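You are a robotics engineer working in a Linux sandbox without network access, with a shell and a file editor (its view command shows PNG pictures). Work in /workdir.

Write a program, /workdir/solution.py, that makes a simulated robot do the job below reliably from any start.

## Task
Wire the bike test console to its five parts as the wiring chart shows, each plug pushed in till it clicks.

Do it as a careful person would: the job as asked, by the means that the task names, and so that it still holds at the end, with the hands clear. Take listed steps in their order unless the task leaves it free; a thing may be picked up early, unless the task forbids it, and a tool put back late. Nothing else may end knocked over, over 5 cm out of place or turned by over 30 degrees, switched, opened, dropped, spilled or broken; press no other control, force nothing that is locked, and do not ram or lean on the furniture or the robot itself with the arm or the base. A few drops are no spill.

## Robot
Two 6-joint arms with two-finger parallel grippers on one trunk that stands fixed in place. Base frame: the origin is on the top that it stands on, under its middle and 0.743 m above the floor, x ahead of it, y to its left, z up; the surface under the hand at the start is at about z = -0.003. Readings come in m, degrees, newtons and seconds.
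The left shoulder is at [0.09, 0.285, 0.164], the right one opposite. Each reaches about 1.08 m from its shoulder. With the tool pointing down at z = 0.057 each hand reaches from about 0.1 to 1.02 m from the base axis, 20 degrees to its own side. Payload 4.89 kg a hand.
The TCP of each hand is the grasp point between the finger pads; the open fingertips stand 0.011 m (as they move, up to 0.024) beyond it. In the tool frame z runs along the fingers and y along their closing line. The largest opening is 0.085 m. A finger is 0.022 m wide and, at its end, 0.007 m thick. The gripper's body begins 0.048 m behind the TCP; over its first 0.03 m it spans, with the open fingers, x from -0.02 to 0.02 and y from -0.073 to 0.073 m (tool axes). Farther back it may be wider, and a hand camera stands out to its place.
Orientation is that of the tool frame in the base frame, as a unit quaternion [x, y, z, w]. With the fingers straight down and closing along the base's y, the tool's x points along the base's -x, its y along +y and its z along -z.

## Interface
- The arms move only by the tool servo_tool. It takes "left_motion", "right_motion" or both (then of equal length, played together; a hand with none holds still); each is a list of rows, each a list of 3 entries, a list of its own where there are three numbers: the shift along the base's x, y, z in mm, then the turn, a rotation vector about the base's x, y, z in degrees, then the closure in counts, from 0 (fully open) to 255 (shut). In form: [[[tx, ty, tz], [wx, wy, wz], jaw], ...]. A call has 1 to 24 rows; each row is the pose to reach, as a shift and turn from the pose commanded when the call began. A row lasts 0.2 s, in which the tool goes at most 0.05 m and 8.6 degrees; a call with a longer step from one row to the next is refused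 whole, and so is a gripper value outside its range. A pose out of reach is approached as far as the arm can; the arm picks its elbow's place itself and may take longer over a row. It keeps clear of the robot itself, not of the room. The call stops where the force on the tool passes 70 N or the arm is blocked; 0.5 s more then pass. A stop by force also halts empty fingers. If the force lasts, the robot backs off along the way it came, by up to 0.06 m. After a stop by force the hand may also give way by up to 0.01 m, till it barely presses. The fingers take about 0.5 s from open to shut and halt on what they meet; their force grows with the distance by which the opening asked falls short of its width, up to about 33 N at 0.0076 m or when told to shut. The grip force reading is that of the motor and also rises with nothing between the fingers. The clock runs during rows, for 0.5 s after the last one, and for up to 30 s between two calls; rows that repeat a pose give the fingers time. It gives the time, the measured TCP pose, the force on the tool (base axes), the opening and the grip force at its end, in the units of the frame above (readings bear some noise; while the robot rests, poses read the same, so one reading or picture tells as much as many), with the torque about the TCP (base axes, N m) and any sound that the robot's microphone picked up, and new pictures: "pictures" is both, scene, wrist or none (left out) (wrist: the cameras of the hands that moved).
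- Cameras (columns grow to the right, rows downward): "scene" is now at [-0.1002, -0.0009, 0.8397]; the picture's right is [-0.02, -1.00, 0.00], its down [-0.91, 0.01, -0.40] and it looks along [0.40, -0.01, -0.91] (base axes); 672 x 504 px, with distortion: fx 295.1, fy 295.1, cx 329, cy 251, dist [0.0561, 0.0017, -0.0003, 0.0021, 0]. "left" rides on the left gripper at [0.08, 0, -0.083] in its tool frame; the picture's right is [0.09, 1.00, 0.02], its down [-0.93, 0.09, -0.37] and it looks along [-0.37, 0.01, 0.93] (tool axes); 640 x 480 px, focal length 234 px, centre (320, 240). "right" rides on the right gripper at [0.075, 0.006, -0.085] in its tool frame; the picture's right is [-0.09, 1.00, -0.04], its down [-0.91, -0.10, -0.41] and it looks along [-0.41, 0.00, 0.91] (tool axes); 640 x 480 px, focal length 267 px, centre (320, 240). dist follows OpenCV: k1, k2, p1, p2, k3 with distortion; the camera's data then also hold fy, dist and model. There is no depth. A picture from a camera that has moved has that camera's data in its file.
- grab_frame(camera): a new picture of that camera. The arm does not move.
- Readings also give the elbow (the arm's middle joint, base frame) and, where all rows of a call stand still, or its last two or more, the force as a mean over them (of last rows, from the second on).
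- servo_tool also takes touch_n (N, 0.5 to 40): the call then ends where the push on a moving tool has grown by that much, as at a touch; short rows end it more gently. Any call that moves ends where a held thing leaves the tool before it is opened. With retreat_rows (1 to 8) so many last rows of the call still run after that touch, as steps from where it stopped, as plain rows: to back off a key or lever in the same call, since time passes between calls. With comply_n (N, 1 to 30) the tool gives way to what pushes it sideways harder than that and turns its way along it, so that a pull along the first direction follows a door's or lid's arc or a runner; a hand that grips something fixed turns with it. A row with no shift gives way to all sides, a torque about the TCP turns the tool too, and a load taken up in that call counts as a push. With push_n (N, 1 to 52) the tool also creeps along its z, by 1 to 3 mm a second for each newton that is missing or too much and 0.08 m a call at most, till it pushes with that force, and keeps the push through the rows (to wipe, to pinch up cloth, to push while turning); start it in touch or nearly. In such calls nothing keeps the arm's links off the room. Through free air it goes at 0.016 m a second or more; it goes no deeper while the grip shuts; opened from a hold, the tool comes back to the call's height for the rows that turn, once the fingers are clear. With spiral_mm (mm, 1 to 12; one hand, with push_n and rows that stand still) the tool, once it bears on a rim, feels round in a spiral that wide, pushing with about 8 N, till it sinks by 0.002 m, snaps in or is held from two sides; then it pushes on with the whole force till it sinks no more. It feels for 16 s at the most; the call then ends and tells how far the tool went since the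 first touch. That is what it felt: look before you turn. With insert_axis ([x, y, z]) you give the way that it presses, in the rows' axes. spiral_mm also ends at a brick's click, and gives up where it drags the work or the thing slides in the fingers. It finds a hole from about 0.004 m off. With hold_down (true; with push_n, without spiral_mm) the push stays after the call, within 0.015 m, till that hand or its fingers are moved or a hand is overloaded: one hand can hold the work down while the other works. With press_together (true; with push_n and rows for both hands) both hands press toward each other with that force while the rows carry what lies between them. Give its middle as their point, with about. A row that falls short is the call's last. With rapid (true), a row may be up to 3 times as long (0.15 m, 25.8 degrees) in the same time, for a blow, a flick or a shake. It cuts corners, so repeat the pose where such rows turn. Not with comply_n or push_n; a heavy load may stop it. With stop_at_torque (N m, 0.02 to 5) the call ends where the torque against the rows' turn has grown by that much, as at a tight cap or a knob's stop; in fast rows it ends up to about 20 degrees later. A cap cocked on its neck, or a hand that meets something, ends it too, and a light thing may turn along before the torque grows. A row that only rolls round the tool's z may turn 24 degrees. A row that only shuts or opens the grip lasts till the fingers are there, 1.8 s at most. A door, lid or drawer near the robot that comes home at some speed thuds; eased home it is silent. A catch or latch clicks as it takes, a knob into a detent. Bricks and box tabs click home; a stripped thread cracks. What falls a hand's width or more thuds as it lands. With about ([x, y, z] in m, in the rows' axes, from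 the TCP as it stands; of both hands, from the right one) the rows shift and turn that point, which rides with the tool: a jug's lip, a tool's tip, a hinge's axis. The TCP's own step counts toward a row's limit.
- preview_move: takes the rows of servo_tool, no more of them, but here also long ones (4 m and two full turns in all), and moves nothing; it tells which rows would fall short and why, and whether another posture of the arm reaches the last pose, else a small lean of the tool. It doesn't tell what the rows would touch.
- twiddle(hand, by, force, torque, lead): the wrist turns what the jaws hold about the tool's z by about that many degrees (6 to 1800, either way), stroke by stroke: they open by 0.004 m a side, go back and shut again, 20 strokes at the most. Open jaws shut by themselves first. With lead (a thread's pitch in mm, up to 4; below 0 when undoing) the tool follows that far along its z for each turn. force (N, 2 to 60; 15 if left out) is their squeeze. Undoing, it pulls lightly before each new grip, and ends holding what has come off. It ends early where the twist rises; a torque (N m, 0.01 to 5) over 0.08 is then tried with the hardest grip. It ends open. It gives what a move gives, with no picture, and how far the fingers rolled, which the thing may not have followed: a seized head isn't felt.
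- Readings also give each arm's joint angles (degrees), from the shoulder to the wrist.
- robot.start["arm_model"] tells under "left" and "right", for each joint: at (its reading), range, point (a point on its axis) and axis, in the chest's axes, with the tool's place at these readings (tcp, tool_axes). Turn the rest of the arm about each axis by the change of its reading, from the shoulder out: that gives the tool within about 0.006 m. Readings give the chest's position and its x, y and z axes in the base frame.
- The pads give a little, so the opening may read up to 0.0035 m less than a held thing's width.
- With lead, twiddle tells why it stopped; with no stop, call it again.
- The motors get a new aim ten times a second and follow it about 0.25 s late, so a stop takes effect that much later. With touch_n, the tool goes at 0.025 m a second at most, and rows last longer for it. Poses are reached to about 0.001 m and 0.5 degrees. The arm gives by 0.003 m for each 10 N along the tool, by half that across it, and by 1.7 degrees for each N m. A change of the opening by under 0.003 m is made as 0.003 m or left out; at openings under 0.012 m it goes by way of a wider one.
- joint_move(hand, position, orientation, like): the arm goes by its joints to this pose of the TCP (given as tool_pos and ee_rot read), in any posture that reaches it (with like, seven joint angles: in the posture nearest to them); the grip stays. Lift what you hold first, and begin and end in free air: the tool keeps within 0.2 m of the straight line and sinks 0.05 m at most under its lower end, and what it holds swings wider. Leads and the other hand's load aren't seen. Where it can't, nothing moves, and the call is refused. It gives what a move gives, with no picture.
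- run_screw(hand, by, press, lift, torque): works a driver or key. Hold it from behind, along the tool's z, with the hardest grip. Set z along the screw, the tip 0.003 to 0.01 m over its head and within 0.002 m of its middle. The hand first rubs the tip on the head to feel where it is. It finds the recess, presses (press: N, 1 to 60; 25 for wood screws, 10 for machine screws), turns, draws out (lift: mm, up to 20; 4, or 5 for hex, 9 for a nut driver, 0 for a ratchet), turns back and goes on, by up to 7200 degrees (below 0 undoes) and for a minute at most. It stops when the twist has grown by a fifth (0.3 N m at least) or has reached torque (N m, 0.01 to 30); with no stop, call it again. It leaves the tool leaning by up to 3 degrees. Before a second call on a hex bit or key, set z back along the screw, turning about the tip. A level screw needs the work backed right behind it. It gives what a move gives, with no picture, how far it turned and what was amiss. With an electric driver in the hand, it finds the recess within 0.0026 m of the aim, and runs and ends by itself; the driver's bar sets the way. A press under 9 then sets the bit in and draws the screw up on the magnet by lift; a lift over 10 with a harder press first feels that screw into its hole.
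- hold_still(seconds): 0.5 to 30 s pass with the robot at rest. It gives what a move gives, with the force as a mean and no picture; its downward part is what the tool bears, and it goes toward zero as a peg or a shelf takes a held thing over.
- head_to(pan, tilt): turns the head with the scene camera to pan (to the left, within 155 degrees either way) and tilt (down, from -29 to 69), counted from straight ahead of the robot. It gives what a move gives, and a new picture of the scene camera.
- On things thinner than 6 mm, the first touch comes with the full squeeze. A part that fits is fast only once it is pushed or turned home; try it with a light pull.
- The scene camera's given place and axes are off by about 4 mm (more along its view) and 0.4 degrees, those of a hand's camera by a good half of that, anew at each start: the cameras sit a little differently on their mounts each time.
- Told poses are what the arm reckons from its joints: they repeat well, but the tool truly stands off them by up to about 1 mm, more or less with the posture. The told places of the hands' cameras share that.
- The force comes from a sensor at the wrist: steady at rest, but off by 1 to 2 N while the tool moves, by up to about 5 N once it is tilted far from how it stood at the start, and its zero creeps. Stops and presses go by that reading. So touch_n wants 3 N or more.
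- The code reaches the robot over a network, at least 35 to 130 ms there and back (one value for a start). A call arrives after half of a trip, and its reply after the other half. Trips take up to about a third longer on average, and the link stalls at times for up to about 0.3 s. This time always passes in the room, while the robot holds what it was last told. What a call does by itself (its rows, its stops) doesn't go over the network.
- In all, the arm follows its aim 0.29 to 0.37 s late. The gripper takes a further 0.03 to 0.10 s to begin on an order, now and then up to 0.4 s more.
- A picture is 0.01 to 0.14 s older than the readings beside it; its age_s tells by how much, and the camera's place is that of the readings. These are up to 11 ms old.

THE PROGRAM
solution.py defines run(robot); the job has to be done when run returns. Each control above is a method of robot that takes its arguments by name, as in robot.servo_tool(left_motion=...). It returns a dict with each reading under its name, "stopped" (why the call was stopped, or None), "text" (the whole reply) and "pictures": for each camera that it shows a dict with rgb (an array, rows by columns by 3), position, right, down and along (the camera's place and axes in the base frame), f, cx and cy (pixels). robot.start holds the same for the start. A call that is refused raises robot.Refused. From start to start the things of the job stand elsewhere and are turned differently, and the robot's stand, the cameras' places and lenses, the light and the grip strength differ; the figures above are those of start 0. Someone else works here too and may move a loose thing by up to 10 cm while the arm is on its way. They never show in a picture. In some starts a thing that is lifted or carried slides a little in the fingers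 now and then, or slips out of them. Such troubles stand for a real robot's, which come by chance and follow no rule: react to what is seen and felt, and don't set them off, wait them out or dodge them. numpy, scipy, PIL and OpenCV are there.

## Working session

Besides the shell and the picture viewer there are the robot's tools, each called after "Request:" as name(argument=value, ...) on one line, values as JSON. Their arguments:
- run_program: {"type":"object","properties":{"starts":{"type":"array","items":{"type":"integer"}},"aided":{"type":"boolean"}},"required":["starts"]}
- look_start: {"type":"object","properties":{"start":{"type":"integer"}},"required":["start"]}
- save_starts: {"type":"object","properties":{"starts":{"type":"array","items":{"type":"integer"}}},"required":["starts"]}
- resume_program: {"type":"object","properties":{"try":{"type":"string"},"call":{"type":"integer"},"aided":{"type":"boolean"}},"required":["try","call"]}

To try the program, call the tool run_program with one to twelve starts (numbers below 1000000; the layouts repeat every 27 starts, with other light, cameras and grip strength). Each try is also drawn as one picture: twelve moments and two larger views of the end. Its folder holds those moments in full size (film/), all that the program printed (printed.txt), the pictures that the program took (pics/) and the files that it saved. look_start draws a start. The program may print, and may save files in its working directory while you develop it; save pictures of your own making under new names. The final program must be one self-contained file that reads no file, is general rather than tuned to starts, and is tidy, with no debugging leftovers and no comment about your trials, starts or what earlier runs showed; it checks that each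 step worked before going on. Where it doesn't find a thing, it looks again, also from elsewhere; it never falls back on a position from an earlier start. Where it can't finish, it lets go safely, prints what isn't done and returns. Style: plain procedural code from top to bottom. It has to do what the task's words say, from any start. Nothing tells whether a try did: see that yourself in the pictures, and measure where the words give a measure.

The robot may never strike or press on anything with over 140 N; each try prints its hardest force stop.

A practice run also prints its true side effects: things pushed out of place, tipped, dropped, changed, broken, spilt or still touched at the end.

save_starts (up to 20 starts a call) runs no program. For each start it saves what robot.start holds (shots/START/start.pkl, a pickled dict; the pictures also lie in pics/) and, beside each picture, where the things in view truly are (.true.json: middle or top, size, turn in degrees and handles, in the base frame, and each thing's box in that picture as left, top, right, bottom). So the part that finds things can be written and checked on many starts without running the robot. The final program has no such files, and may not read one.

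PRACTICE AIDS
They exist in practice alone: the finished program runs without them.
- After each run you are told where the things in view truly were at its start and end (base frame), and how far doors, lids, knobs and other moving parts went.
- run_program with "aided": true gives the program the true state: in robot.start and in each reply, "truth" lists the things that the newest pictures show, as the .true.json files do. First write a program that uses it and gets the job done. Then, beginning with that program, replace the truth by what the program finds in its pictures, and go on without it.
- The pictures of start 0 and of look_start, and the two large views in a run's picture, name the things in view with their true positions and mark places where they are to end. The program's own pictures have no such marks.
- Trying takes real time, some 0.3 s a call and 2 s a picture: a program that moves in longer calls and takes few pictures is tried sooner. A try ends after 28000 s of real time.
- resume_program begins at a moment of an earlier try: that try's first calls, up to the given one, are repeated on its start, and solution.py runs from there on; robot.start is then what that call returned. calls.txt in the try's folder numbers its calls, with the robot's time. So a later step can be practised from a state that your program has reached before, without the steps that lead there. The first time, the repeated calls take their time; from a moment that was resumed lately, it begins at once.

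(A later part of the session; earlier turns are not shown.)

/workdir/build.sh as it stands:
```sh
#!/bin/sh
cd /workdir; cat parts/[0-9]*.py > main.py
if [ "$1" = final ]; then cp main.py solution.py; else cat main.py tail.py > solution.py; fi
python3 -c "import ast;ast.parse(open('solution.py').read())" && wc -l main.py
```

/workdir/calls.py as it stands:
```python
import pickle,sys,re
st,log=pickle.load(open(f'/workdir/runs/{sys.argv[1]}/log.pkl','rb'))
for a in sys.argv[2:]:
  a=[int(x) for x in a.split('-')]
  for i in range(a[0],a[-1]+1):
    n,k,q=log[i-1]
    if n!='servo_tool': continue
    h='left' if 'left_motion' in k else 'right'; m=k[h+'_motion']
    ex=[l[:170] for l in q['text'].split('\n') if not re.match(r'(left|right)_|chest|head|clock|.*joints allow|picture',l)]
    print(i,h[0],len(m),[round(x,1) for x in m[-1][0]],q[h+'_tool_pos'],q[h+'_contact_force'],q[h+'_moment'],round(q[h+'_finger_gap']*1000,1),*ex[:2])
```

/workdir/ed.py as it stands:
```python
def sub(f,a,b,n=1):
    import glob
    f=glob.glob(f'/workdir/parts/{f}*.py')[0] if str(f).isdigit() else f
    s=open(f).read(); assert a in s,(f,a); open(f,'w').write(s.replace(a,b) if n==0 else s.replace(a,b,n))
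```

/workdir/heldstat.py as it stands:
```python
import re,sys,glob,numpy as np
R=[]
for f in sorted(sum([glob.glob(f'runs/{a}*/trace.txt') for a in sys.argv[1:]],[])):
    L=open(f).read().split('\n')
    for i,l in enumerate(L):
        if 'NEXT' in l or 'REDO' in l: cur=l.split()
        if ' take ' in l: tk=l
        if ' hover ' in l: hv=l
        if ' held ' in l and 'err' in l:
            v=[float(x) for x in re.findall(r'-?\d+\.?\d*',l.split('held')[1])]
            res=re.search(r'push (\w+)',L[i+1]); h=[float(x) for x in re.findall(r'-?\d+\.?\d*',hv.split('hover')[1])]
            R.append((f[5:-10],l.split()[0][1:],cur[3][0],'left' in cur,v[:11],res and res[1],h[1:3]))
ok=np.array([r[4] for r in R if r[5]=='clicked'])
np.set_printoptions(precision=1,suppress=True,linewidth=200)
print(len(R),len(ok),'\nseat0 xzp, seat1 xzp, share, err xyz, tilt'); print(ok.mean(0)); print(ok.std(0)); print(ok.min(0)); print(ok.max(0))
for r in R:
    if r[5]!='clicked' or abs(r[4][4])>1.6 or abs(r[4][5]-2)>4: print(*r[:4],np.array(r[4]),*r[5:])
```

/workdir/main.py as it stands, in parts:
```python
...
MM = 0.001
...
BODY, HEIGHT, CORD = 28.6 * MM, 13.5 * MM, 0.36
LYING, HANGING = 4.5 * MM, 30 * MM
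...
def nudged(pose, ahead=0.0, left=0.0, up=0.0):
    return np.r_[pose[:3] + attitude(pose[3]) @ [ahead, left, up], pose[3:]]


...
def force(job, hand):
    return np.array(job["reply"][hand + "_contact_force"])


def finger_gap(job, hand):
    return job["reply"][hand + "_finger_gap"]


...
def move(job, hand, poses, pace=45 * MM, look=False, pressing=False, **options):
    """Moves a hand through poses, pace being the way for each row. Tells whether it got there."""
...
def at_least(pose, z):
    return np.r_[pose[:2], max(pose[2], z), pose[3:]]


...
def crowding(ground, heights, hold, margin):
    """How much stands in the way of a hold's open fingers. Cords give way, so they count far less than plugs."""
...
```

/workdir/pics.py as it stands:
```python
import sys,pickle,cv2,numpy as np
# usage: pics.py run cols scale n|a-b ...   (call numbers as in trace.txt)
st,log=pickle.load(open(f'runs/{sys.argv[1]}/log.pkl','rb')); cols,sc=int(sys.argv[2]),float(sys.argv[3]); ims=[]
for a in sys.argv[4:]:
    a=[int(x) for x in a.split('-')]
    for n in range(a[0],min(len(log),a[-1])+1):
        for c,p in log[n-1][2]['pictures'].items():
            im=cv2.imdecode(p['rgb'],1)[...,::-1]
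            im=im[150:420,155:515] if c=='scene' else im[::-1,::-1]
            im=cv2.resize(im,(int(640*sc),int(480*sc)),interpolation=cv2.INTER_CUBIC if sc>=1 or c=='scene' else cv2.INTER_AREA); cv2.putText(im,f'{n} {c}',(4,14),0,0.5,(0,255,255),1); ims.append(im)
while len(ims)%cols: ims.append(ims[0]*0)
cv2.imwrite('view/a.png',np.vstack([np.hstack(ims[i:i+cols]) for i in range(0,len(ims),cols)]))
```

Request:
run_program(starts=[0,2,3,5,8,10], aided=true)

```text
start 0: the program ran to its end; ended at 741 s after 468 calls; force stops 0; side effects: none; picture: runs/014_start0/film.png
truly, at the start (base frame, m): red lead middle [0.278, 0.323, -0.001]; red plug middle [0.428, 0.386, 0.003], turned -64.0 degrees; red plug middle [0.335, 0.306, 0.003], turned -47.0 degrees; blue lead middle [0.164, 0.104, 0.001]; blue plug middle [0.268, 0.125, 0.003], turned -104.0 degrees; blue plug middle [0.275, 0.053, 0.003], turned -95.0 degrees; yellow lead middle [0.173, -0.257, -0.001]; yellow plug middle [0.31, -0.249, 0.004], turned -59.0 degrees; yellow plug middle [0.248, -0.307, 0.003], turned -107.0 degrees; green lead middle [0.125, 0.201, 0.0]; green plug middle [0.211, 0.237, 0.003], turned -100.0 degrees; green plug middle [0.266, 0.146, 0.004], turned -94.0 degrees; white lead middle [0.179, -0.064, -0.001]; white plug middle [0.291, -0.071, 0.003], turned -98.0 degrees; white plug middle [0.288, -0.098, 0.003], turned -104.0 degrees; wiring chart middle [0.591, -0.013, 0.211], turned -101.0 degrees
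truly, at the end (base frame, m): red lead middle [0.326, 0.249, 0.012]; red plug middle [0.448, 0.351, 0.037], turned -101.0 degrees; red plug middle [0.401, 0.107, 0.037], turned -101.0 degrees; blue lead middle [0.383, 0.169, 0.014]; blue plug middle [0.393, 0.067, 0.037], turned -101.0 degrees; blue plug middle [0.425, 0.233, 0.037], turned -101.0 degrees; yellow lead middle [0.263, -0.035, 0.013]; yellow plug middle [0.385, 0.027, 0.037], turned -101.0 degrees; yellow plug middle [0.348, -0.159, 0.037], turned -101.0 degrees; green lead middle [0.251, -0.107, 0.015]; green plug middle [0.377, -0.013, 0.037], turned -100.0 degrees; green plug middle [0.331, -0.247, 0.037], turned -102.0 degrees; white lead middle [0.249, -0.179, 0.015]; white plug middle [0.367, -0.052, 0.037], turned -100.0 degrees; white plug middle [0.311, -0.34, 0.037], turned -102.0 degrees
All ten plugs clicked and are seen in their sockets.

start 2: the program ran to its end; ended at 809 s after 451 calls; force stops 0; side effects: none; picture: runs/014_start2/film.png
truly, at the start (base frame, m): red lead middle [0.329, 0.453, 0.0]; red plug middle [0.448, 0.392, 0.004], turned -118.0 degrees; red plug middle [0.389, 0.368, 0.004], turned -145.0 degrees; blue lead middle [0.307, 0.04, 0.0]; blue plug middle [0.443, 0.017, 0.004], turned -113.0 degrees; blue plug middle [0.395, -0.007, 0.004], turned -126.0 degrees; yellow lead middle [0.251, -0.252, 0.0]; yellow plug middle [0.361, -0.206, 0.004], turned -65.0 degrees; yellow plug middle [0.371, -0.281, 0.004], turned -110.0 degrees; green lead middle [0.282, 0.253, 0.0]; green plug middle [0.416, 0.201, 0.004], turned -138.0 degrees; green plug middle [0.33, 0.163, 0.004], turned -123.0 degrees; white lead middle [0.248, -0.079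, 0.0]; white plug middle [0.392, -0.078, 0.004], turned -97.0 degrees; white plug middle [0.321, -0.115, 0.004], turned -87.0 degrees; wiring chart middle [0.692, 0.085, 0.196], turned -93.0 degrees
truly, at the end (base frame, m): red lead middle [0.397, 0.198, 0.024]; red plug middle [0.491, 0.357, 0.038], turned -93.0 degrees; red plug middle [0.474, 0.112, 0.038], turned -94.0 degrees; blue lead middle [0.358, 0.162, 0.015]; blue plug middle [0.483, 0.238, 0.038], turned -94.0 degrees; blue plug middle [0.471, 0.07, 0.038], turned -94.0 degrees; yellow lead middle [0.35, -0.076, 0.016]; yellow plug middle [0.468, 0.028, 0.038], turned -94.0 degrees; yellow plug middle [0.455, -0.161, 0.038], turned -94.0 degrees; green lead middle [0.35, -0.112, 0.013]; green plug middle [0.465, -0.014, 0.038], turned -94.0 degrees; green plug middle [0.448, -0.251, 0.038], turned -94.0 degrees; white lead middle [0.359, -0.192, 0.012]; white plug middle [0.46, -0.056, 0.038], turned -93.0 degrees; white plug middle [0.44, -0.346, 0.038], turned -95.0 degrees
All ten plugs clicked and are seen in their sockets.

start 3: the program ran to its end; ended at 888 s after 555 calls; force stops 1, the hardest at 94 N; side effects: none; picture: runs/014_start3/film.png
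truly, at the start (base frame, m): red lead middle [0.259, 0.356, 0.0]; red plug middle [0.348, 0.459, 0.005], turned -42.0 degrees; red plug middle [0.367, 0.384, 0.005], turned -65.0 degrees; blue lead middle [0.249, -0.022, 0.0]; blue plug middle [0.319, 0.075, 0.005], turned -43.0 degrees; blue plug middle [0.369, 0.017, 0.005], turned -68.0 degrees; yellow lead middle [0.298, -0.21, 0.0]; yellow plug middle [0.444, -0.2, 0.005], turned -67.0 degrees; yellow plug middle [0.381, -0.229, 0.005], turned -94.0 degrees; green lead middle [0.218, 0.136, 0.0]; green plug middle [0.288, 0.16, 0.005], turned -96.0 degrees; green plug middle [0.367, 0.146, 0.005], turned -90.0 degrees; white lead middle [0.28, -0.151, 0.003]; white plug middle [0.392, -0.105, 0.005], turned -74.0 degrees; white plug middle [0.385, -0.138, 0.005], turned -56.0 degrees; wiring chart middle [0.659, 0.081, 0.203], turned -85.0 degrees
truly, at the end (base frame, m): red lead middle [0.323, 0.271, 0.017]; red plug middle [0.417, 0.389, 0.039], turned -84.0 degrees; red plug middle [0.44, 0.144, 0.039], turned -85.0 degrees; blue lead middle [0.324, 0.177, 0.015]; blue plug middle [0.428, 0.27, 0.039], turned -84.0 degrees; blue plug middle [0.445, 0.102, 0.039], turned -85.0 degrees; yellow lead middle [0.347, -0.06, 0.016]; yellow plug middle [0.448, 0.06, 0.039], turned -84.0 degrees; yellow plug middle [0.466, -0.129, 0.039], turned -84.0 degrees; green lead middle [0.43, -0.088, 0.021]; green plug middle [0.475, -0.218, 0.039], turned -84.0 degrees; green plug middle [0.452, 0.019, 0.039], turned -85.0 degrees; white lead middle [0.376, -0.173, 0.013]; white plug middle [0.454, -0.023, 0.039], turned -84.0 degrees; white plug middle [0.482, -0.313, 0.039], turned -86.0 degrees
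All ten plugs clicked and are seen in their sockets.

start 5: the program ran to its end; ended at 710 s after 434 calls; force stops 0; side effects: none; picture: runs/014_start5/film.png
truly, at the start (base frame, m): red lead middle [0.31, 0.317, -0.005]; red plug middle [0.423, 0.373, -0.001], turned -76.0 degrees; red plug middle [0.388, 0.349, -0.001], turned -39.0 degrees; blue lead middle [0.279, -0.043, -0.004]; blue plug middle [0.348, 0.084, -0.001], turned -16.0 degrees; blue plug middle [0.37, -0.01, -0.001], turned -51.0 degrees; yellow lead middle [0.216, -0.289, -0.004]; yellow plug middle [0.318, -0.266, -0.001], turned -122.0 degrees; yellow plug middle [0.324, -0.324, -0.001], turned -109.0 degrees; green lead middle [0.28, 0.184, -0.005]; green plug middle [0.412, 0.209, -0.001], turned -84.0 degrees; green plug middle [0.364, 0.193, -0.001], turned -71.0 degrees; white lead middle [0.231, -0.198, -0.005]; white plug middle [0.292, -0.142, -0.001], turned -82.0 degrees; white plug middle [0.379, -0.182, -0.001], turned -59.0 degrees; wiring chart middle [0.668, -0.017, 0.198], turned -90.0 degrees
truly, at the end (base frame, m): red lead middle [0.352, 0.21, 0.009]; red plug middle [0.453, 0.335, 0.032], turned -89.0 degrees; red plug middle [0.455, 0.086, 0.032], turned -90.0 degrees; blue lead middle [0.345, 0.132, 0.011]; blue plug middle [0.454, 0.215, 0.033], turned -89.0 degrees; blue plug middle [0.456, 0.045, 0.032], turned -90.0 degrees; yellow lead middle [0.351, -0.108, 0.008]; yellow plug middle [0.456, 0.005, 0.032], turned -89.0 degrees; yellow plug middle [0.457, -0.185, 0.032], turned -90.0 degrees; green lead middle [0.352, -0.158, 0.011]; green plug middle [0.456, -0.035, 0.033], turned -89.0 degrees; green plug middle [0.458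, -0.275, 0.032], turned -90.0 degrees; white lead middle [0.364, -0.219, 0.008]; white plug middle [0.455, -0.075, 0.032], turned -89.0 degrees; white plug middle [0.457, -0.37, 0.032], turned -90.0 degrees
All ten plugs clicked and are seen in their sockets.

start 8: the program ran to its end; ended at 789 s after 451 calls; force stops 0; side effects: none; picture: runs/014_start8/film.png
truly, at the start (base frame, m): red lead middle [0.371, 0.443, 0.0]; red plug middle [0.466, 0.376, 0.005], turned -175.0 degrees; red plug middle [0.435, 0.37, 0.005], turned -114.0 degrees; blue lead middle [0.339, 0.078, 0.001]; blue plug middle [0.471, 0.029, 0.005], turned -104.0 degrees; blue plug middle [0.409, 0.021, 0.005], turned -117.0 degrees; yellow lead middle [0.291, -0.355, 0.0]; yellow plug middle [0.36, -0.252, 0.005], turned -39.0 degrees; yellow plug middle [0.393, -0.296, 0.005], turned -55.0 degrees; green lead middle [0.33, 0.204, 0.0]; green plug middle [0.434, 0.24, 0.005], turned -90.0 degrees; green plug middle [0.454, 0.132, 0.005], turned -125.0 degrees; white lead middle [0.245, -0.085, 0.0]; white plug middle [0.362, -0.145, 0.005], turned -115.0 degrees; white plug middle [0.318, -0.162, 0.005], turned -132.0 degrees; wiring chart middle [0.705, -0.03, 0.198], turned -99.0 degrees
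truly, at the end (base frame, m): red lead middle [0.403, 0.167, 0.015]; red plug middle [0.526, 0.287, 0.039], turned -98.0 degrees; red plug middle [0.489, 0.044, 0.039], turned -99.0 degrees; blue lead middle [0.384, 0.104, 0.017]; blue plug middle [0.508, 0.168, 0.039], turned -99.0 degrees; blue plug middle [0.482, 0.003, 0.039], turned -99.0 degrees; yellow lead middle [0.348, -0.133, 0.016]; yellow plug middle [0.476, -0.039, 0.039], turned -99.0 degrees; yellow plug middle [0.447, -0.227, 0.039], turned -99.0 degrees; green lead middle [0.348, -0.178, 0.017]; green plug middle [0.469, -0.081, 0.039], turned -98.0 degrees; green plug middle [0.433, -0.316, 0.039], turned -99.0 degrees; white lead middle [0.346, -0.253, 0.014]; white plug middle [0.461, -0.123, 0.039], turned -98.0 degrees; white plug middle [0.417, -0.41, 0.039], turned -99.0 degrees
All ten plugs clicked and are seen in their sockets.

start 10: the program ran to its end; ended at 647 s after 382 calls; force stops 0; side effects: none; picture: runs/014_start10/film.png
truly, at the start (base frame, m): red lead middle [0.242, 0.441, 0.003]; red plug middle [0.235, 0.344, 0.006], turned 172.0 degrees; red plug middle [0.299, 0.343, 0.006], turned -173.0 degrees; blue lead middle [0.24, 0.017, 0.002]; blue plug middle [0.33, 0.094, 0.006], turned -61.0 degrees; blue plug middle [0.353, 0.051, 0.006], turned -61.0 degrees; yellow lead middle [0.297, -0.23, 0.002]; yellow plug middle [0.423, -0.271, 0.006], turned -128.0 degrees; yellow plug middle [0.357, -0.331, 0.006], turned -127.0 degrees; green lead middle [0.291, 0.181, 0.002]; green plug middle [0.408, 0.194, 0.006], turned -101.0 degrees; green plug middle [0.387, 0.156, 0.006], turned -77.0 degrees; white lead middle [0.231, -0.058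, 0.003]; white plug middle [0.344, 0.003, 0.006], turned -68.0 degrees; white plug middle [0.351, -0.104, 0.006], turned -103.0 degrees; wiring chart middle [0.652, 0.046, 0.188], turned -91.0 degrees
truly, at the end (base frame, m): red lead middle [0.356, 0.241, 0.036]; red plug middle [0.448, 0.118, 0.041], turned -90.0 degrees; red plug middle [0.45, 0.362, 0.041], turned -90.0 degrees; blue lead middle [0.335, 0.154, 0.017]; blue plug middle [0.449, 0.242, 0.041], turned -90.0 degrees; blue plug middle [0.448, 0.075, 0.041], turned -90.0 degrees; yellow lead middle [0.338, -0.073, 0.017]; yellow plug middle [0.448, 0.032, 0.041], turned -90.0 degrees; yellow plug middle [0.447, -0.158, 0.041], turned -91.0 degrees; green lead middle [0.339, -0.126, 0.015]; green plug middle [0.447, -0.011, 0.041], turned -90.0 degrees; green plug middle [0.446, -0.248, 0.041], turned -91.0 degrees; white lead middle [0.35, -0.193, 0.016]; white plug middle [0.445, -0.054, 0.041], turned -89.0 degrees; white plug middle [0.443, -0.343, 0.041], turned -91.0 degrees
All ten plugs clicked and are seen in their sockets.
```

```bash
cd /workdir; cat > odd.sh <<'E'
#!/bin/sh
# only the unusual lines, with the step they belong to: odd.sh prefix [maxlines]
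for d in runs/$1*; do echo "== $d"; awk '/NEXT/{n=$0;next} /!!|SHIFT False|PLUG False|failed|REDO|TIP|SLIP|missed|stuck|hover None|take False|held False|Error|harness|sockets .* False|chart|seats.*None/{if(n)print n;n="";print}' $d/trace.txt | sed 's/servo_tool //; s/the force on the tool changed by as much as was asked.*/touch/' | cut -c1-${3:-140} | head -${2:-25}; done
E
chmod +x odd.sh; ./odd.sh 014 30 190
```

```text
== runs/014_start0
[331 t508] NEXT green [-190, 66, 109] -> 3 left  0.7
[345 t536]     held True [1.0 1.4 2.9] -> [0.4 1.8 6.9] 0.68 SLIP err [ 0.1 -0.0 -3.1] tilt 96 
[425 t659] NEXT blue [-188, 108, -161] -> 1 left  0.0
[443 t693]     push missed  -13.8/7 -13.7/17 side [0.5 0.0] [0.6 4.6]
== runs/014_start10
[290 t481] NEXT red [-182, 294, -127] -> 0 left  0.0
[308 t520]     push missed  -12.9/-0 -12.8/9 -12.6/16 side [-0.2  0.2] [-1.3  4.3]
== runs/014_start2
[194 t332] NEXT green [-88, 138, -26] -> 8 right DRAW 1.3
[209 t356]   !! stopped in row 13 (right hand): touch
[215 t377]   PLUG False
[306 t542] NEXT yellow [-60, -174, -41] -> 7 right  5.3
[322 t569]     push missed  -13.7/4 -13.5/13 side [-0.0 -0.2] [2.0 1.4]
== runs/014_start3
[25 t41] NEXT red [-74, 394, 39] -> 5 left  0.0
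[40 t66]   !! stopped in row 6 (left hand): the force on the tool passed its limit at 94 N (the readings are from after the stop); the commanded pose is now the mea []
[43 t77]   SHIFT False goal to [-82, 273, -3]
[248 t384] NEXT green [-84, 90, -5] -> 8 right DRAW 1.6
[260 t400]   !! stopped in row 10 (right hand): touch
[263 t411]   SHIFT False  to [-87, 120, 2]
[290 t447] NEXT green [-168, 108, -13] -> 8 right DRAW 0.9
[314 t509]     push missed  -12.7/8 -12.5/14 side [-0.1 -0.3] [0.4 1.4]
[318 t514]     push missed  -13.0/7 -12.9/15 side [ 0.4 -0.3] [-2.3  4.2]
[322 t518]     push missed  -12.6/8 -12.6/15 side [ 0.1 -0.3] [-2.3  3.9]
[341 t540] NEXT green [-178, -46, 85] -> 3 left  2.2
[350 t554]   !! stopped in row 8 (left hand): touch
[501 t790] NEXT blue [-116, 100, -50] -> 1 left  0.7
[510 t801]   !! stopped in row 8 (left hand): touch
== runs/014_start5
== runs/014_start8
[126 t233] NEXT yellow [-70, -208, -21] -> 7 right  0.0
[142 t259]     push missed  -13.1/5 -13.0/12 side [-0.1  0.4] [0.6 3.5]
[266 t462] NEXT green [-124, 70, -51] -> 3 right  0.7
[275 t476]   !! stopped in row 7 (right hand): touch
[275 t478]     take False lean 0 step 0 w/gap/tips [16.6 22.6  5.5] read 22.9
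[278 t487]   SHIFT False  to [-115, 65, 95]
[283 t492] NEXT green [-122, 70, -51] -> 3 left  0.7
[292 t506]   !! stopped in row 8 (left hand): touch
[292 t508]     take False lean 0 step 0 w/gap/tips [16.6 22.6  5.5] read 22.4
[295 t517]   SHIFT False  to [-115, 81, 94]
[300 t520] NEXT green [-124, 70, -59] -> 3 right  0.7
[309 t534]   !! stopped in row 8 (right hand): touch
[312 t539]   !! stopped in row 6 (right hand): touch
[315 t549]   SHIFT False  to [-125, 86, 100]
```

```bash
cd /workdir; sed -n '/^\[25 /,/^\[48 /p' runs/014_start3/trace.txt | cut -c1-200 | head -12; python3 calls.py 014_start3 35-43 | cut -c1-330; cat fk.py | head -30; python3 pics.py 014_start3 3 0.8 26-52
```

```text
[25 t41] NEXT red [-74, 394, 39] -> 5 left  0.0
[26 t46] sockets left True [456.7  61.5  -1.8   5.5] 1.001 {0, 1, 2, 3, 4, 5, 6, 7, 8}
[27 t50]   look [('r', -75, 402, 43, 0.99)]
[35 t56]     hover [ 7.6 -0.0 -0.0] [0.78, 0.95, 0.64] err [0.7 0.2 0.8] tilt 90
[38 t61]     take True lean 0 step 0 w/gap/tips [13.5 19.5  1.0] read 13.6
[40 t66]   !! servo_tool stopped in row 6 (left hand): the force on the tool passed its limit at 94 N (the readings are from after the stop); the commanded pose is now the mea []
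[43 t77]   SHIFT False goal to [-82, 273, -3]
[49 t80] NEXT red [-82, 264, -5] -> 5 left  0.0
[50 t85]   look [('r', -80, 274, -7, 0.99), ('r', -62, 247, 2, 0.99)]
[51 t87]   no room [ 5.8 -0.0 -0.0]
[57 t90]     hover [ 6.6 -0.0 -0.0] [0.98, 0.98, 0.98] err [ 1.4 -0.1 -0.2] tilt 90
[60 t96]     take True lean 0 step 0 w/gap/tips [13.5 19.5  1.0] read 13.6
35 l 9 [15.8, -65.1, -30.0] [0.3441, 0.4543, 0.0786] [-0.5, 0.3, 0.5] [-0.05, -0.07, 0.03] 29.9
36 l 4 [0.0, 0.0, -33.0] [0.344, 0.4544, 0.045] [0.1, -0.4, 0.2] [0.05, 0.02, 0.05] 19.2
37 l 8 [0.0, 0.0, -22.0] [0.344, 0.4546, 0.0231] [0.2, -0.1, 0.1] [0.01, 0.03, 0.03] 19.2
38 l 1 [0.0, 0.0, 0.0] [0.344, 0.4545, 0.0231] [0.2, -0.3, 0.5] [0.02, 0.0, 0.02] 13.6
39 l 24 [4.8, -109.3, 8.0] [0.3493, 0.345, 0.0313] [-0.2, 0.4, -0.4] [-0.05, -0.04, 0.01] 13.6
40 l 6 [0.9, -19.9, -5.6] [0.3495, 0.3252, 0.0302] [-0.7, 0.0, 0.7] [-0.01, -0.11, 0.02] 13.6 stops so far: 1, the hardest at 94 N stopped in row 6 (left hand): the force on the tool passed its limit at 94 N (the readings are from after the stop); the commanded pose is now the measured one
41 l 1 [0.0, 0.0, 0.0] [0.3503, 0.3251, 0.0296] [-0.3, 0.0, -0.1] [0.01, -0.06, 0.04] 23.6 stops so far: 1, the hardest at 94 N
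42 l 24 [0.0, 0.0, 115.7] [0.3498, 0.3247, 0.1456] [-0.3, 0.0, -0.2] [-0.03, -0.06, 0.02] 23.6 stops so far: 1, the hardest at 94 N
43 l 3 [0.0, 0.0, 14.3] [0.3495, 0.3247, 0.1599] [0.1, -0.3, -0.6] [0.05, -0.01, -0.02] 23.6 stops so far: 1, the hardest at 94 N
import pickle,sys,re,numpy as np
from scipy.spatial.transform import Rotation
np.set_printoptions(precision=3,suppress=True,linewidth=200)
def fk(m,q):
    R=np.eye(3); t=np.zeros(3); P=[]
    for a0,a,p,ax in zip(m['at'],q,m['point'],m['axis']):
        p=np.array(p); P.append(R@p+t); r=Rotation.from_rotvec(np.array(ax)*np.radians(a-a0)).as_matrix(); t=t+R@(p-r@p); R=R@r
    return np.array(P+[R@m['tcp']+t])+[0,0,0.164]
if __name__=='__main__':
  for run in sys.argv[1:]:
    st,log=pickle.load(open(f'/workdir/runs/{run}/log.pkl','rb'))
    r=np.array(re.findall(r'sockets \w+ True \[(.*?)\]',open(f'/workdir/runs/{run}/trace.txt').read())[-1].split(),float)
    A=Rotation.from_euler('z',r[3],degrees=True).as_matrix(); rows=[]
    for i,(n,k,q) in enumerate(log):
        if n=='servo_tool':
            h='left' if 'left_motion' in k else 'right'; P=(fk(st['arm_model'][h],q[h+'_joint angles'])-r[:3]/1000)@A; rows.append((i+1,h,P))
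    for f,name in ((lambda P:P[3:,1].max(),'left'),(lambda P:-P[3:,1].min(),'right'),(lambda P:P[3:,0].max(),'back')):
        for i,h,P in sorted(rows,key=lambda x:-f(x[2]))[:2]: print(run,name,i,h,P[3],P[4],P[5],P[7])
```

View /workdir/view/a.png

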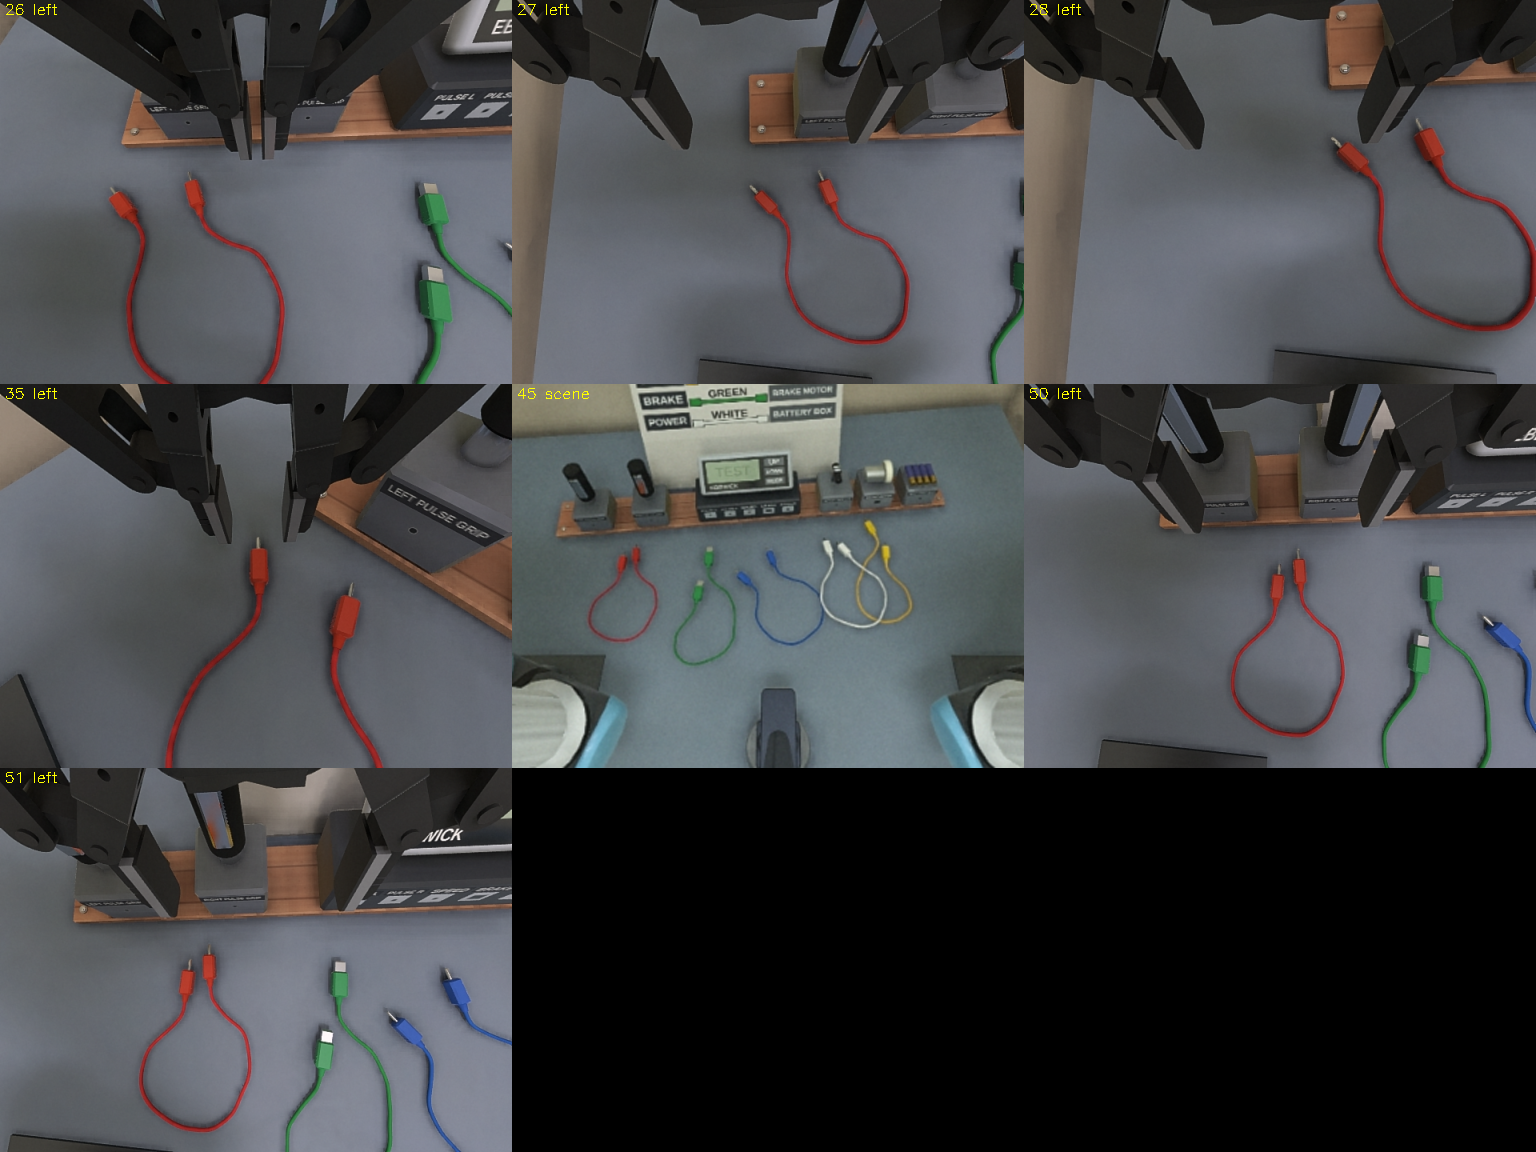

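```bash
cd /workdir && python3 heldstat.py 014; python3 pics.py 014_start8 3 0.8 266-330
```

```text
60 55 
seat0 xzp, seat1 xzp, share, err xyz, tilt
[ 0.5 -0.4  0.8  1.  -0.9  2.3  0.7  0.4 -0.1 -0.  90.3]
[0.5 0.6 1.4 0.8 0.8 1.8 0.1 0.9 0.4 0.8 1.3]
[-0.4 -1.4 -3.7 -0.9 -3.1 -1.9  0.4 -3.2 -1.2 -3.1 86. ]
[ 1.7  1.4  3.2  2.8  1.8  6.9  0.9  2.   0.8  1.8 96. ]
014_start0 175 y False [ 0.6 -0.7  2.4  1.7 -1.7  3.9  0.8  1.1  0.1  0.  90. ] clicked [-0.0, -0.0]
014_start0 207 y False [ 0.3 -0.9  0.9  1.1 -1.8  3.3  0.7  1.  -0.1  0.7 90. ] clicked [-0.0, 0.0]
014_start0 345 g True [ 1.   1.4  2.9  0.4  1.8  6.9  0.7  0.1 -0.  -3.1 96. ] clicked [0.0, -0.0]
014_start0 440 b True [ 0.2 -1.6 -1.6  0.9 -1.8 -0.2  0.7  0.9 -0.5  1.3 87. ] missed [-0.0, 26.8]
014_start10 108 w False [ 1.  -0.8 -1.4  1.6 -1.8  0.4  0.5  0.6 -0.1 -0.3 89. ] clicked [-0.0, 0.0]
014_start10 137 y False [-0.2 -0.9 -1.2  0.3 -1.7  0.1  0.7  0.6  0.1  1.8 90. ] clicked [-0.0, 0.0]
014_start10 199 b True [ 1.7 -0.9 -0.2  2.8 -1.7  2.6  0.8  0.6  0.  -1.1 90. ] clicked [0.0, -0.0]
014_start10 304 r True [ 0.1 -0.3 -0.1  0.4 -1.1  2.1  0.7  0.5  0.1  0.1 90. ] missed [-0.0, 0.0]
014_start2 319 y False [ 0.2 -0.5 -0.9  0.6 -0.7 -0.8  0.8 -1.  -0.8  1.1 88. ] missed [-0.0, -0.0]
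014_start3 117 y False [ 0.5 -1.   1.3  1.5 -2.2  4.6  0.7 -1.   0.2  0.8 93. ] clicked [-0.0, -0.0]
014_start3 311 g False [ 1.1 -0.5 -0.   1.3 -0.4  1.7  0.7 -1.2  0.4 -0.2 90. ] missed [-0.0, -0.0]
014_start3 482 b True [ 1.6 -0.9  1.3  2.6 -1.7  3.6  0.8  0.6 -0.5 -0.6 90. ] clicked [-0.0, -0.0]
014_start3 534 b True [ 1.3 -1.4  1.5  2.3 -3.1  4.5  0.8  1.3 -0.5  0.6 90. ] clicked [-0.0, 0.0]
014_start8 139 y False [ 0.3 -1.2  3.   1.  -1.4  3.8  0.9  0.4 -0.   0.5 89. ] missed [-0.0, -0.0]
014_start8 378 b False [ 0.9 -1.4  1.1  1.3 -2.3  4.9  0.9  0.7 -0.2  1.3 92. ] clicked [-0.0, -0.0]
```

View /workdir/view/a.png

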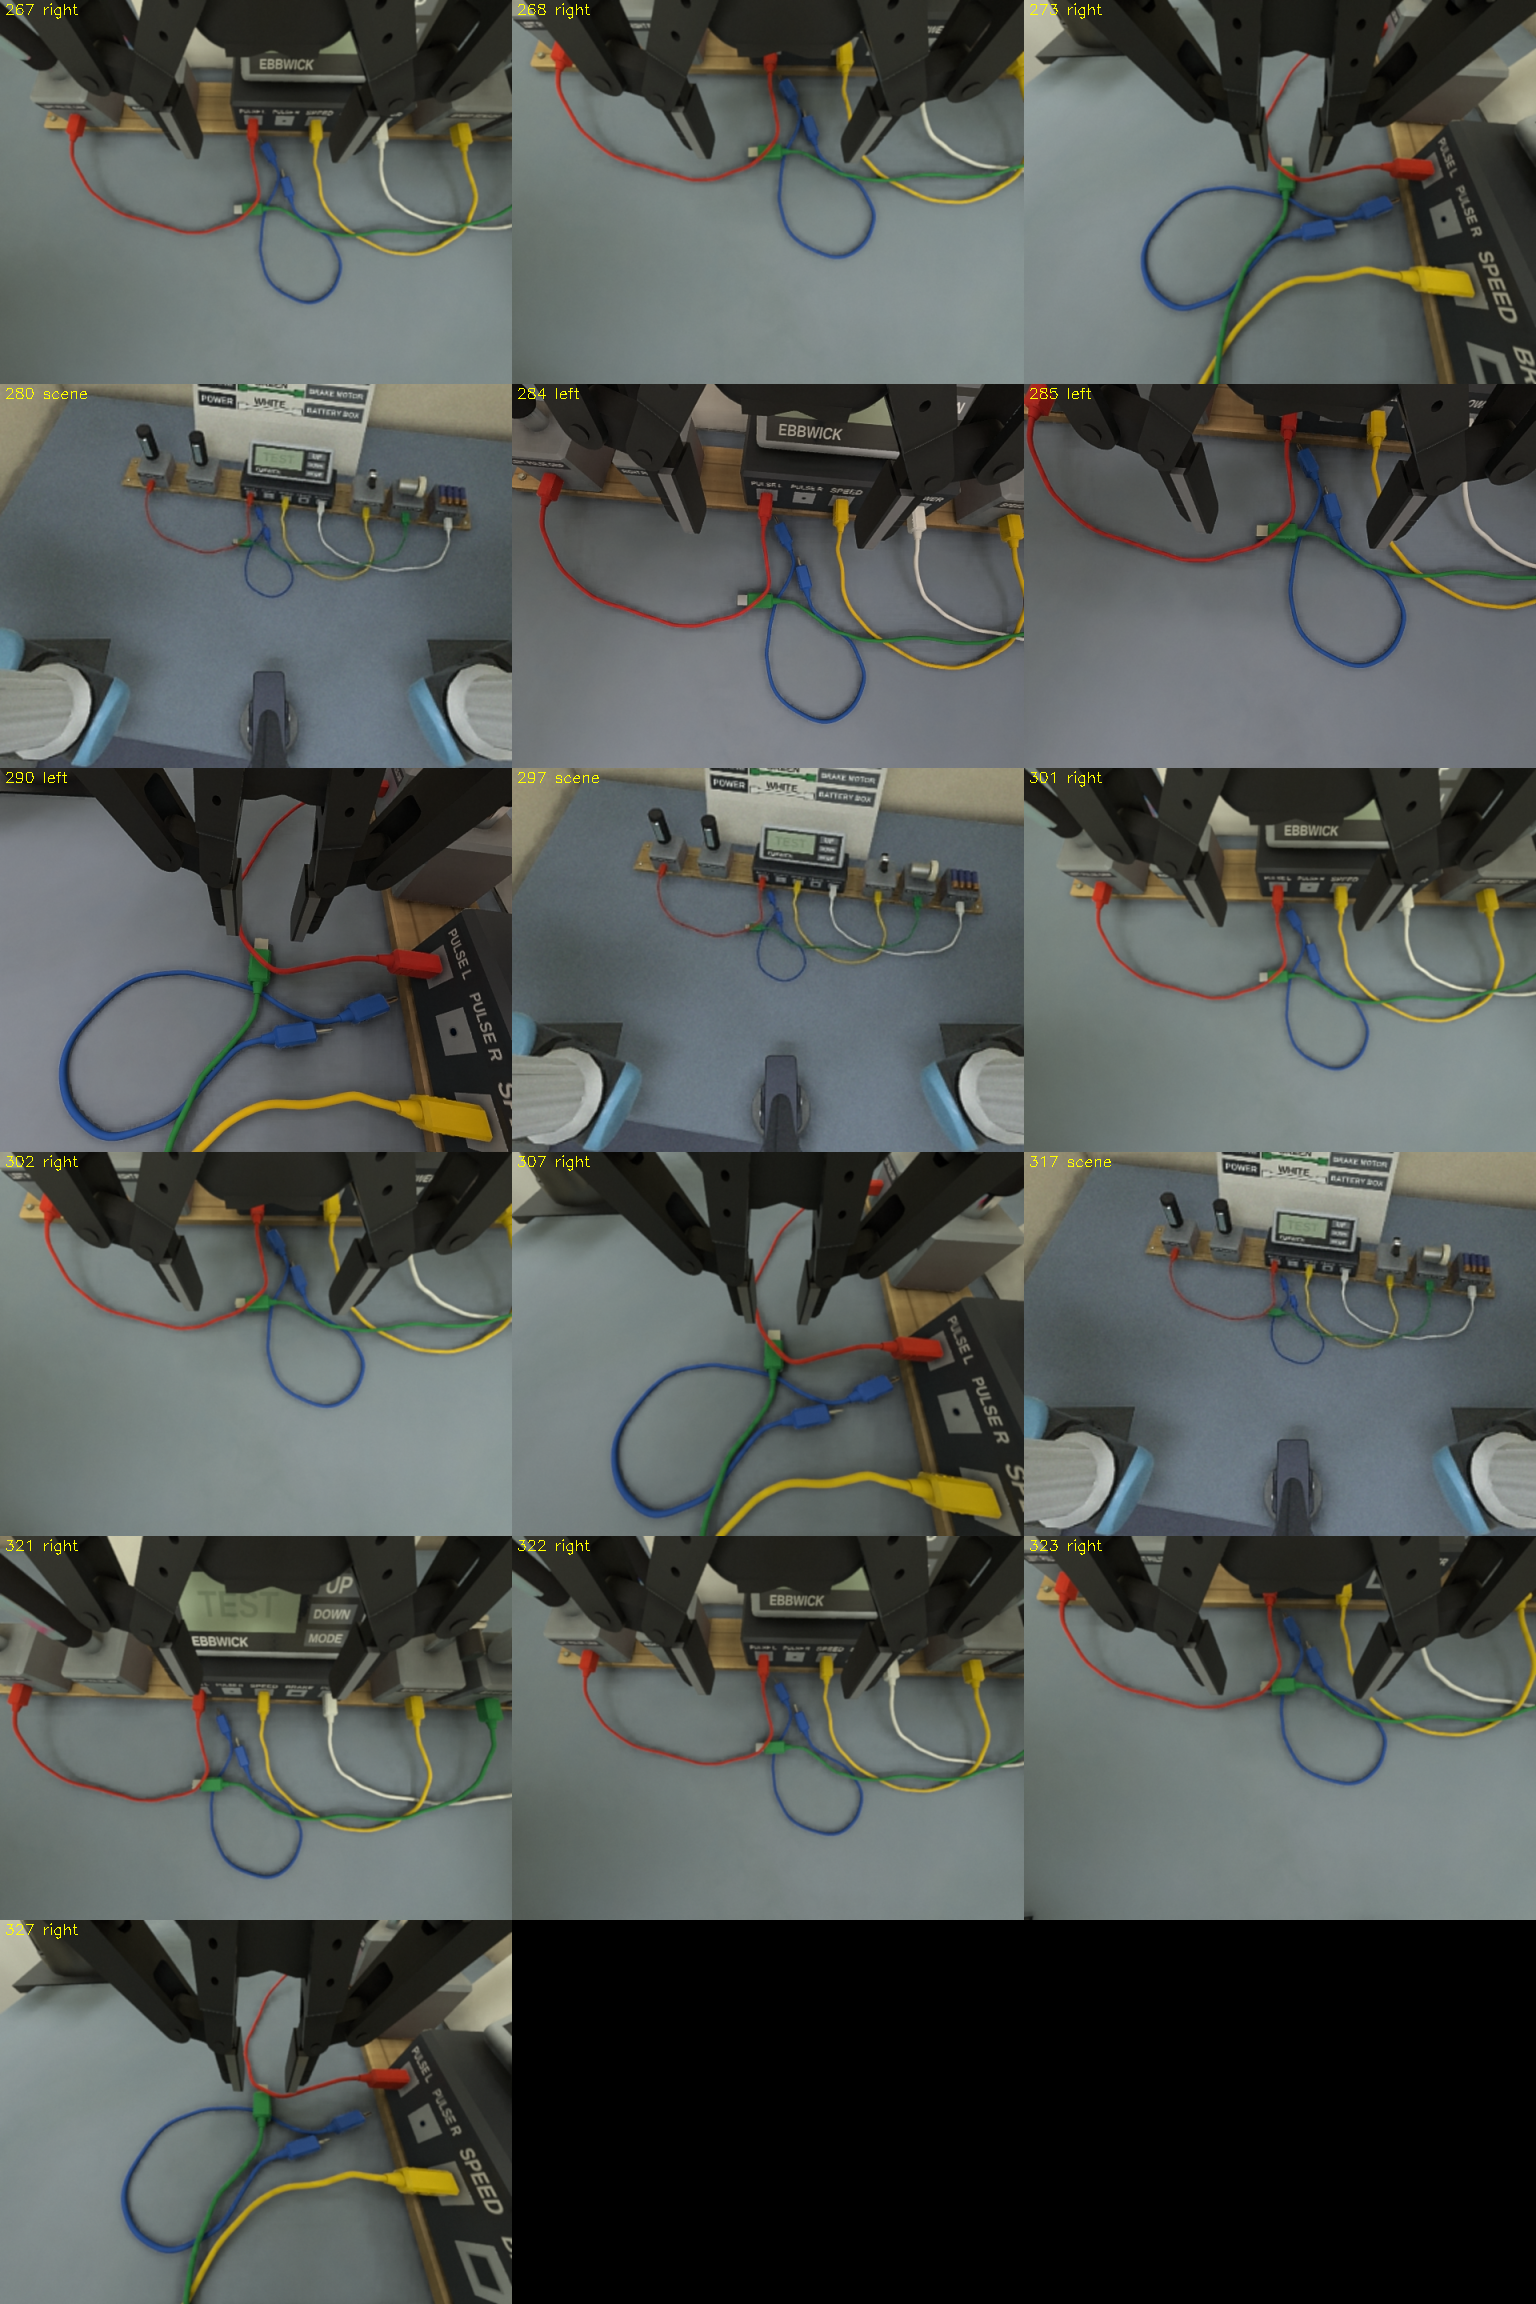

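```bash
cd /workdir && python3 - <<'E'
from ed import sub
sub(10,'''# Moves with a lead in the hand are slow and end at a light tug
GENTLY = {"pace": 5 * MM, "touch_n": 5}
''','''# Moves with a lead in the hand are slow and end at a light tug; those down to the table are slower still
GENTLY = {"pace": 5 * MM, "touch_n": 5}
SOFTLY = {"pace": 2 * MM, "touch_n": 4}
''')
sub(50,"            level[np.hypot(along, aside) < 0.05] = heights[on_top] = HANGING\n","            level[np.hypot(along, aside) < 0.05], heights[on_top] = HANGING, HEIGHT\n")
sub(50,'0.012 * np.sqrt(crowding(ground, bare if hold["step"] else heights, hold, 1.5 * MM))','0.005 * crowding(ground, bare if hold["step"] else heights, hold, 1.5 * MM) ** 0.7')
sub(60,"shift[0] + 0.05 * sum","shift[0] + 0.1 * sum")
sub(60,"pace=3 * MM, touch_n=4)\n    let_go","**SOFTLY)\n    let_go")
sub(60,'''    move(job, hand, [nudged(grip, up=22 * MM)], pace=11 * MM)
    unloaded = force(job, hand)[2]
    if not move(job, hand, [grip], pace=3 * MM, touch_n=4) or''','''    if not move(job, hand, [nudged(grip, up=20 * MM)], **GENTLY):
        return False
    unloaded = force(job, hand)[2]
    if not move(job, hand, [grip], **SOFTLY) or''')
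sub(60,"way = [nudged(grip, up=8 * MM), at_least(end, grip[2] + 8 * MM), nudged(end, up=2 * MM)]","way = [nudged(grip, up=0.02), at_least(end, grip[2] + 0.02), nudged(end, up=2 * MM)]")
sub(60,'''                short = job["aim"][hand][2] - grip[2]
                moved = moved and move(job, hand, [nudged(pose, up=short) for pose in way], **GENTLY)
''','''                way = [nudged(pose, up=job["aim"][hand][2] - grip[2]) for pose in way]
                moved = moved and move(job, hand, way[:-1], **GENTLY)
                if finger_gap(job, hand) > 0 and not job["gap"][hand]:
                    move(job, hand, [nudged(job["aim"][hand], up=way[-1][2] - job["aim"][hand][2])], **SOFTLY)
''')
sub(60,"if finger_gap(job, hand) > 0 and not job[\"gap\"][hand]:","if not job[\"gap\"][hand]:")
E
./build.sh; python3 calls.py 014_start2 206-211 | cut -c1-140; python3 pics.py 014_start2 3 0.7 195-196 205-222
```

```text
1424 main.py
208 r 24 [-6.2, -54.6, 61.7] [0.3755, 0.1138, 0.0844] [-0.1, -0.2, -0.8] [0.02, -0.03, -0.03] 16.4
209 r 24 [-13.6, -119.1, 0.0] [0.3709, 0.0629, 0.0848] [0.4, -0.1, -1.1] [0.08, -0.08, -0.04] 16.4 stopped in row 13 (right hand): the force
211 r 18 [-79.7, -19.7, -0.2] [0.29, 0.0435, 0.084] [0.5, -0.1, -1.2] [0.01, 0.06, -0.03] 16.4
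```

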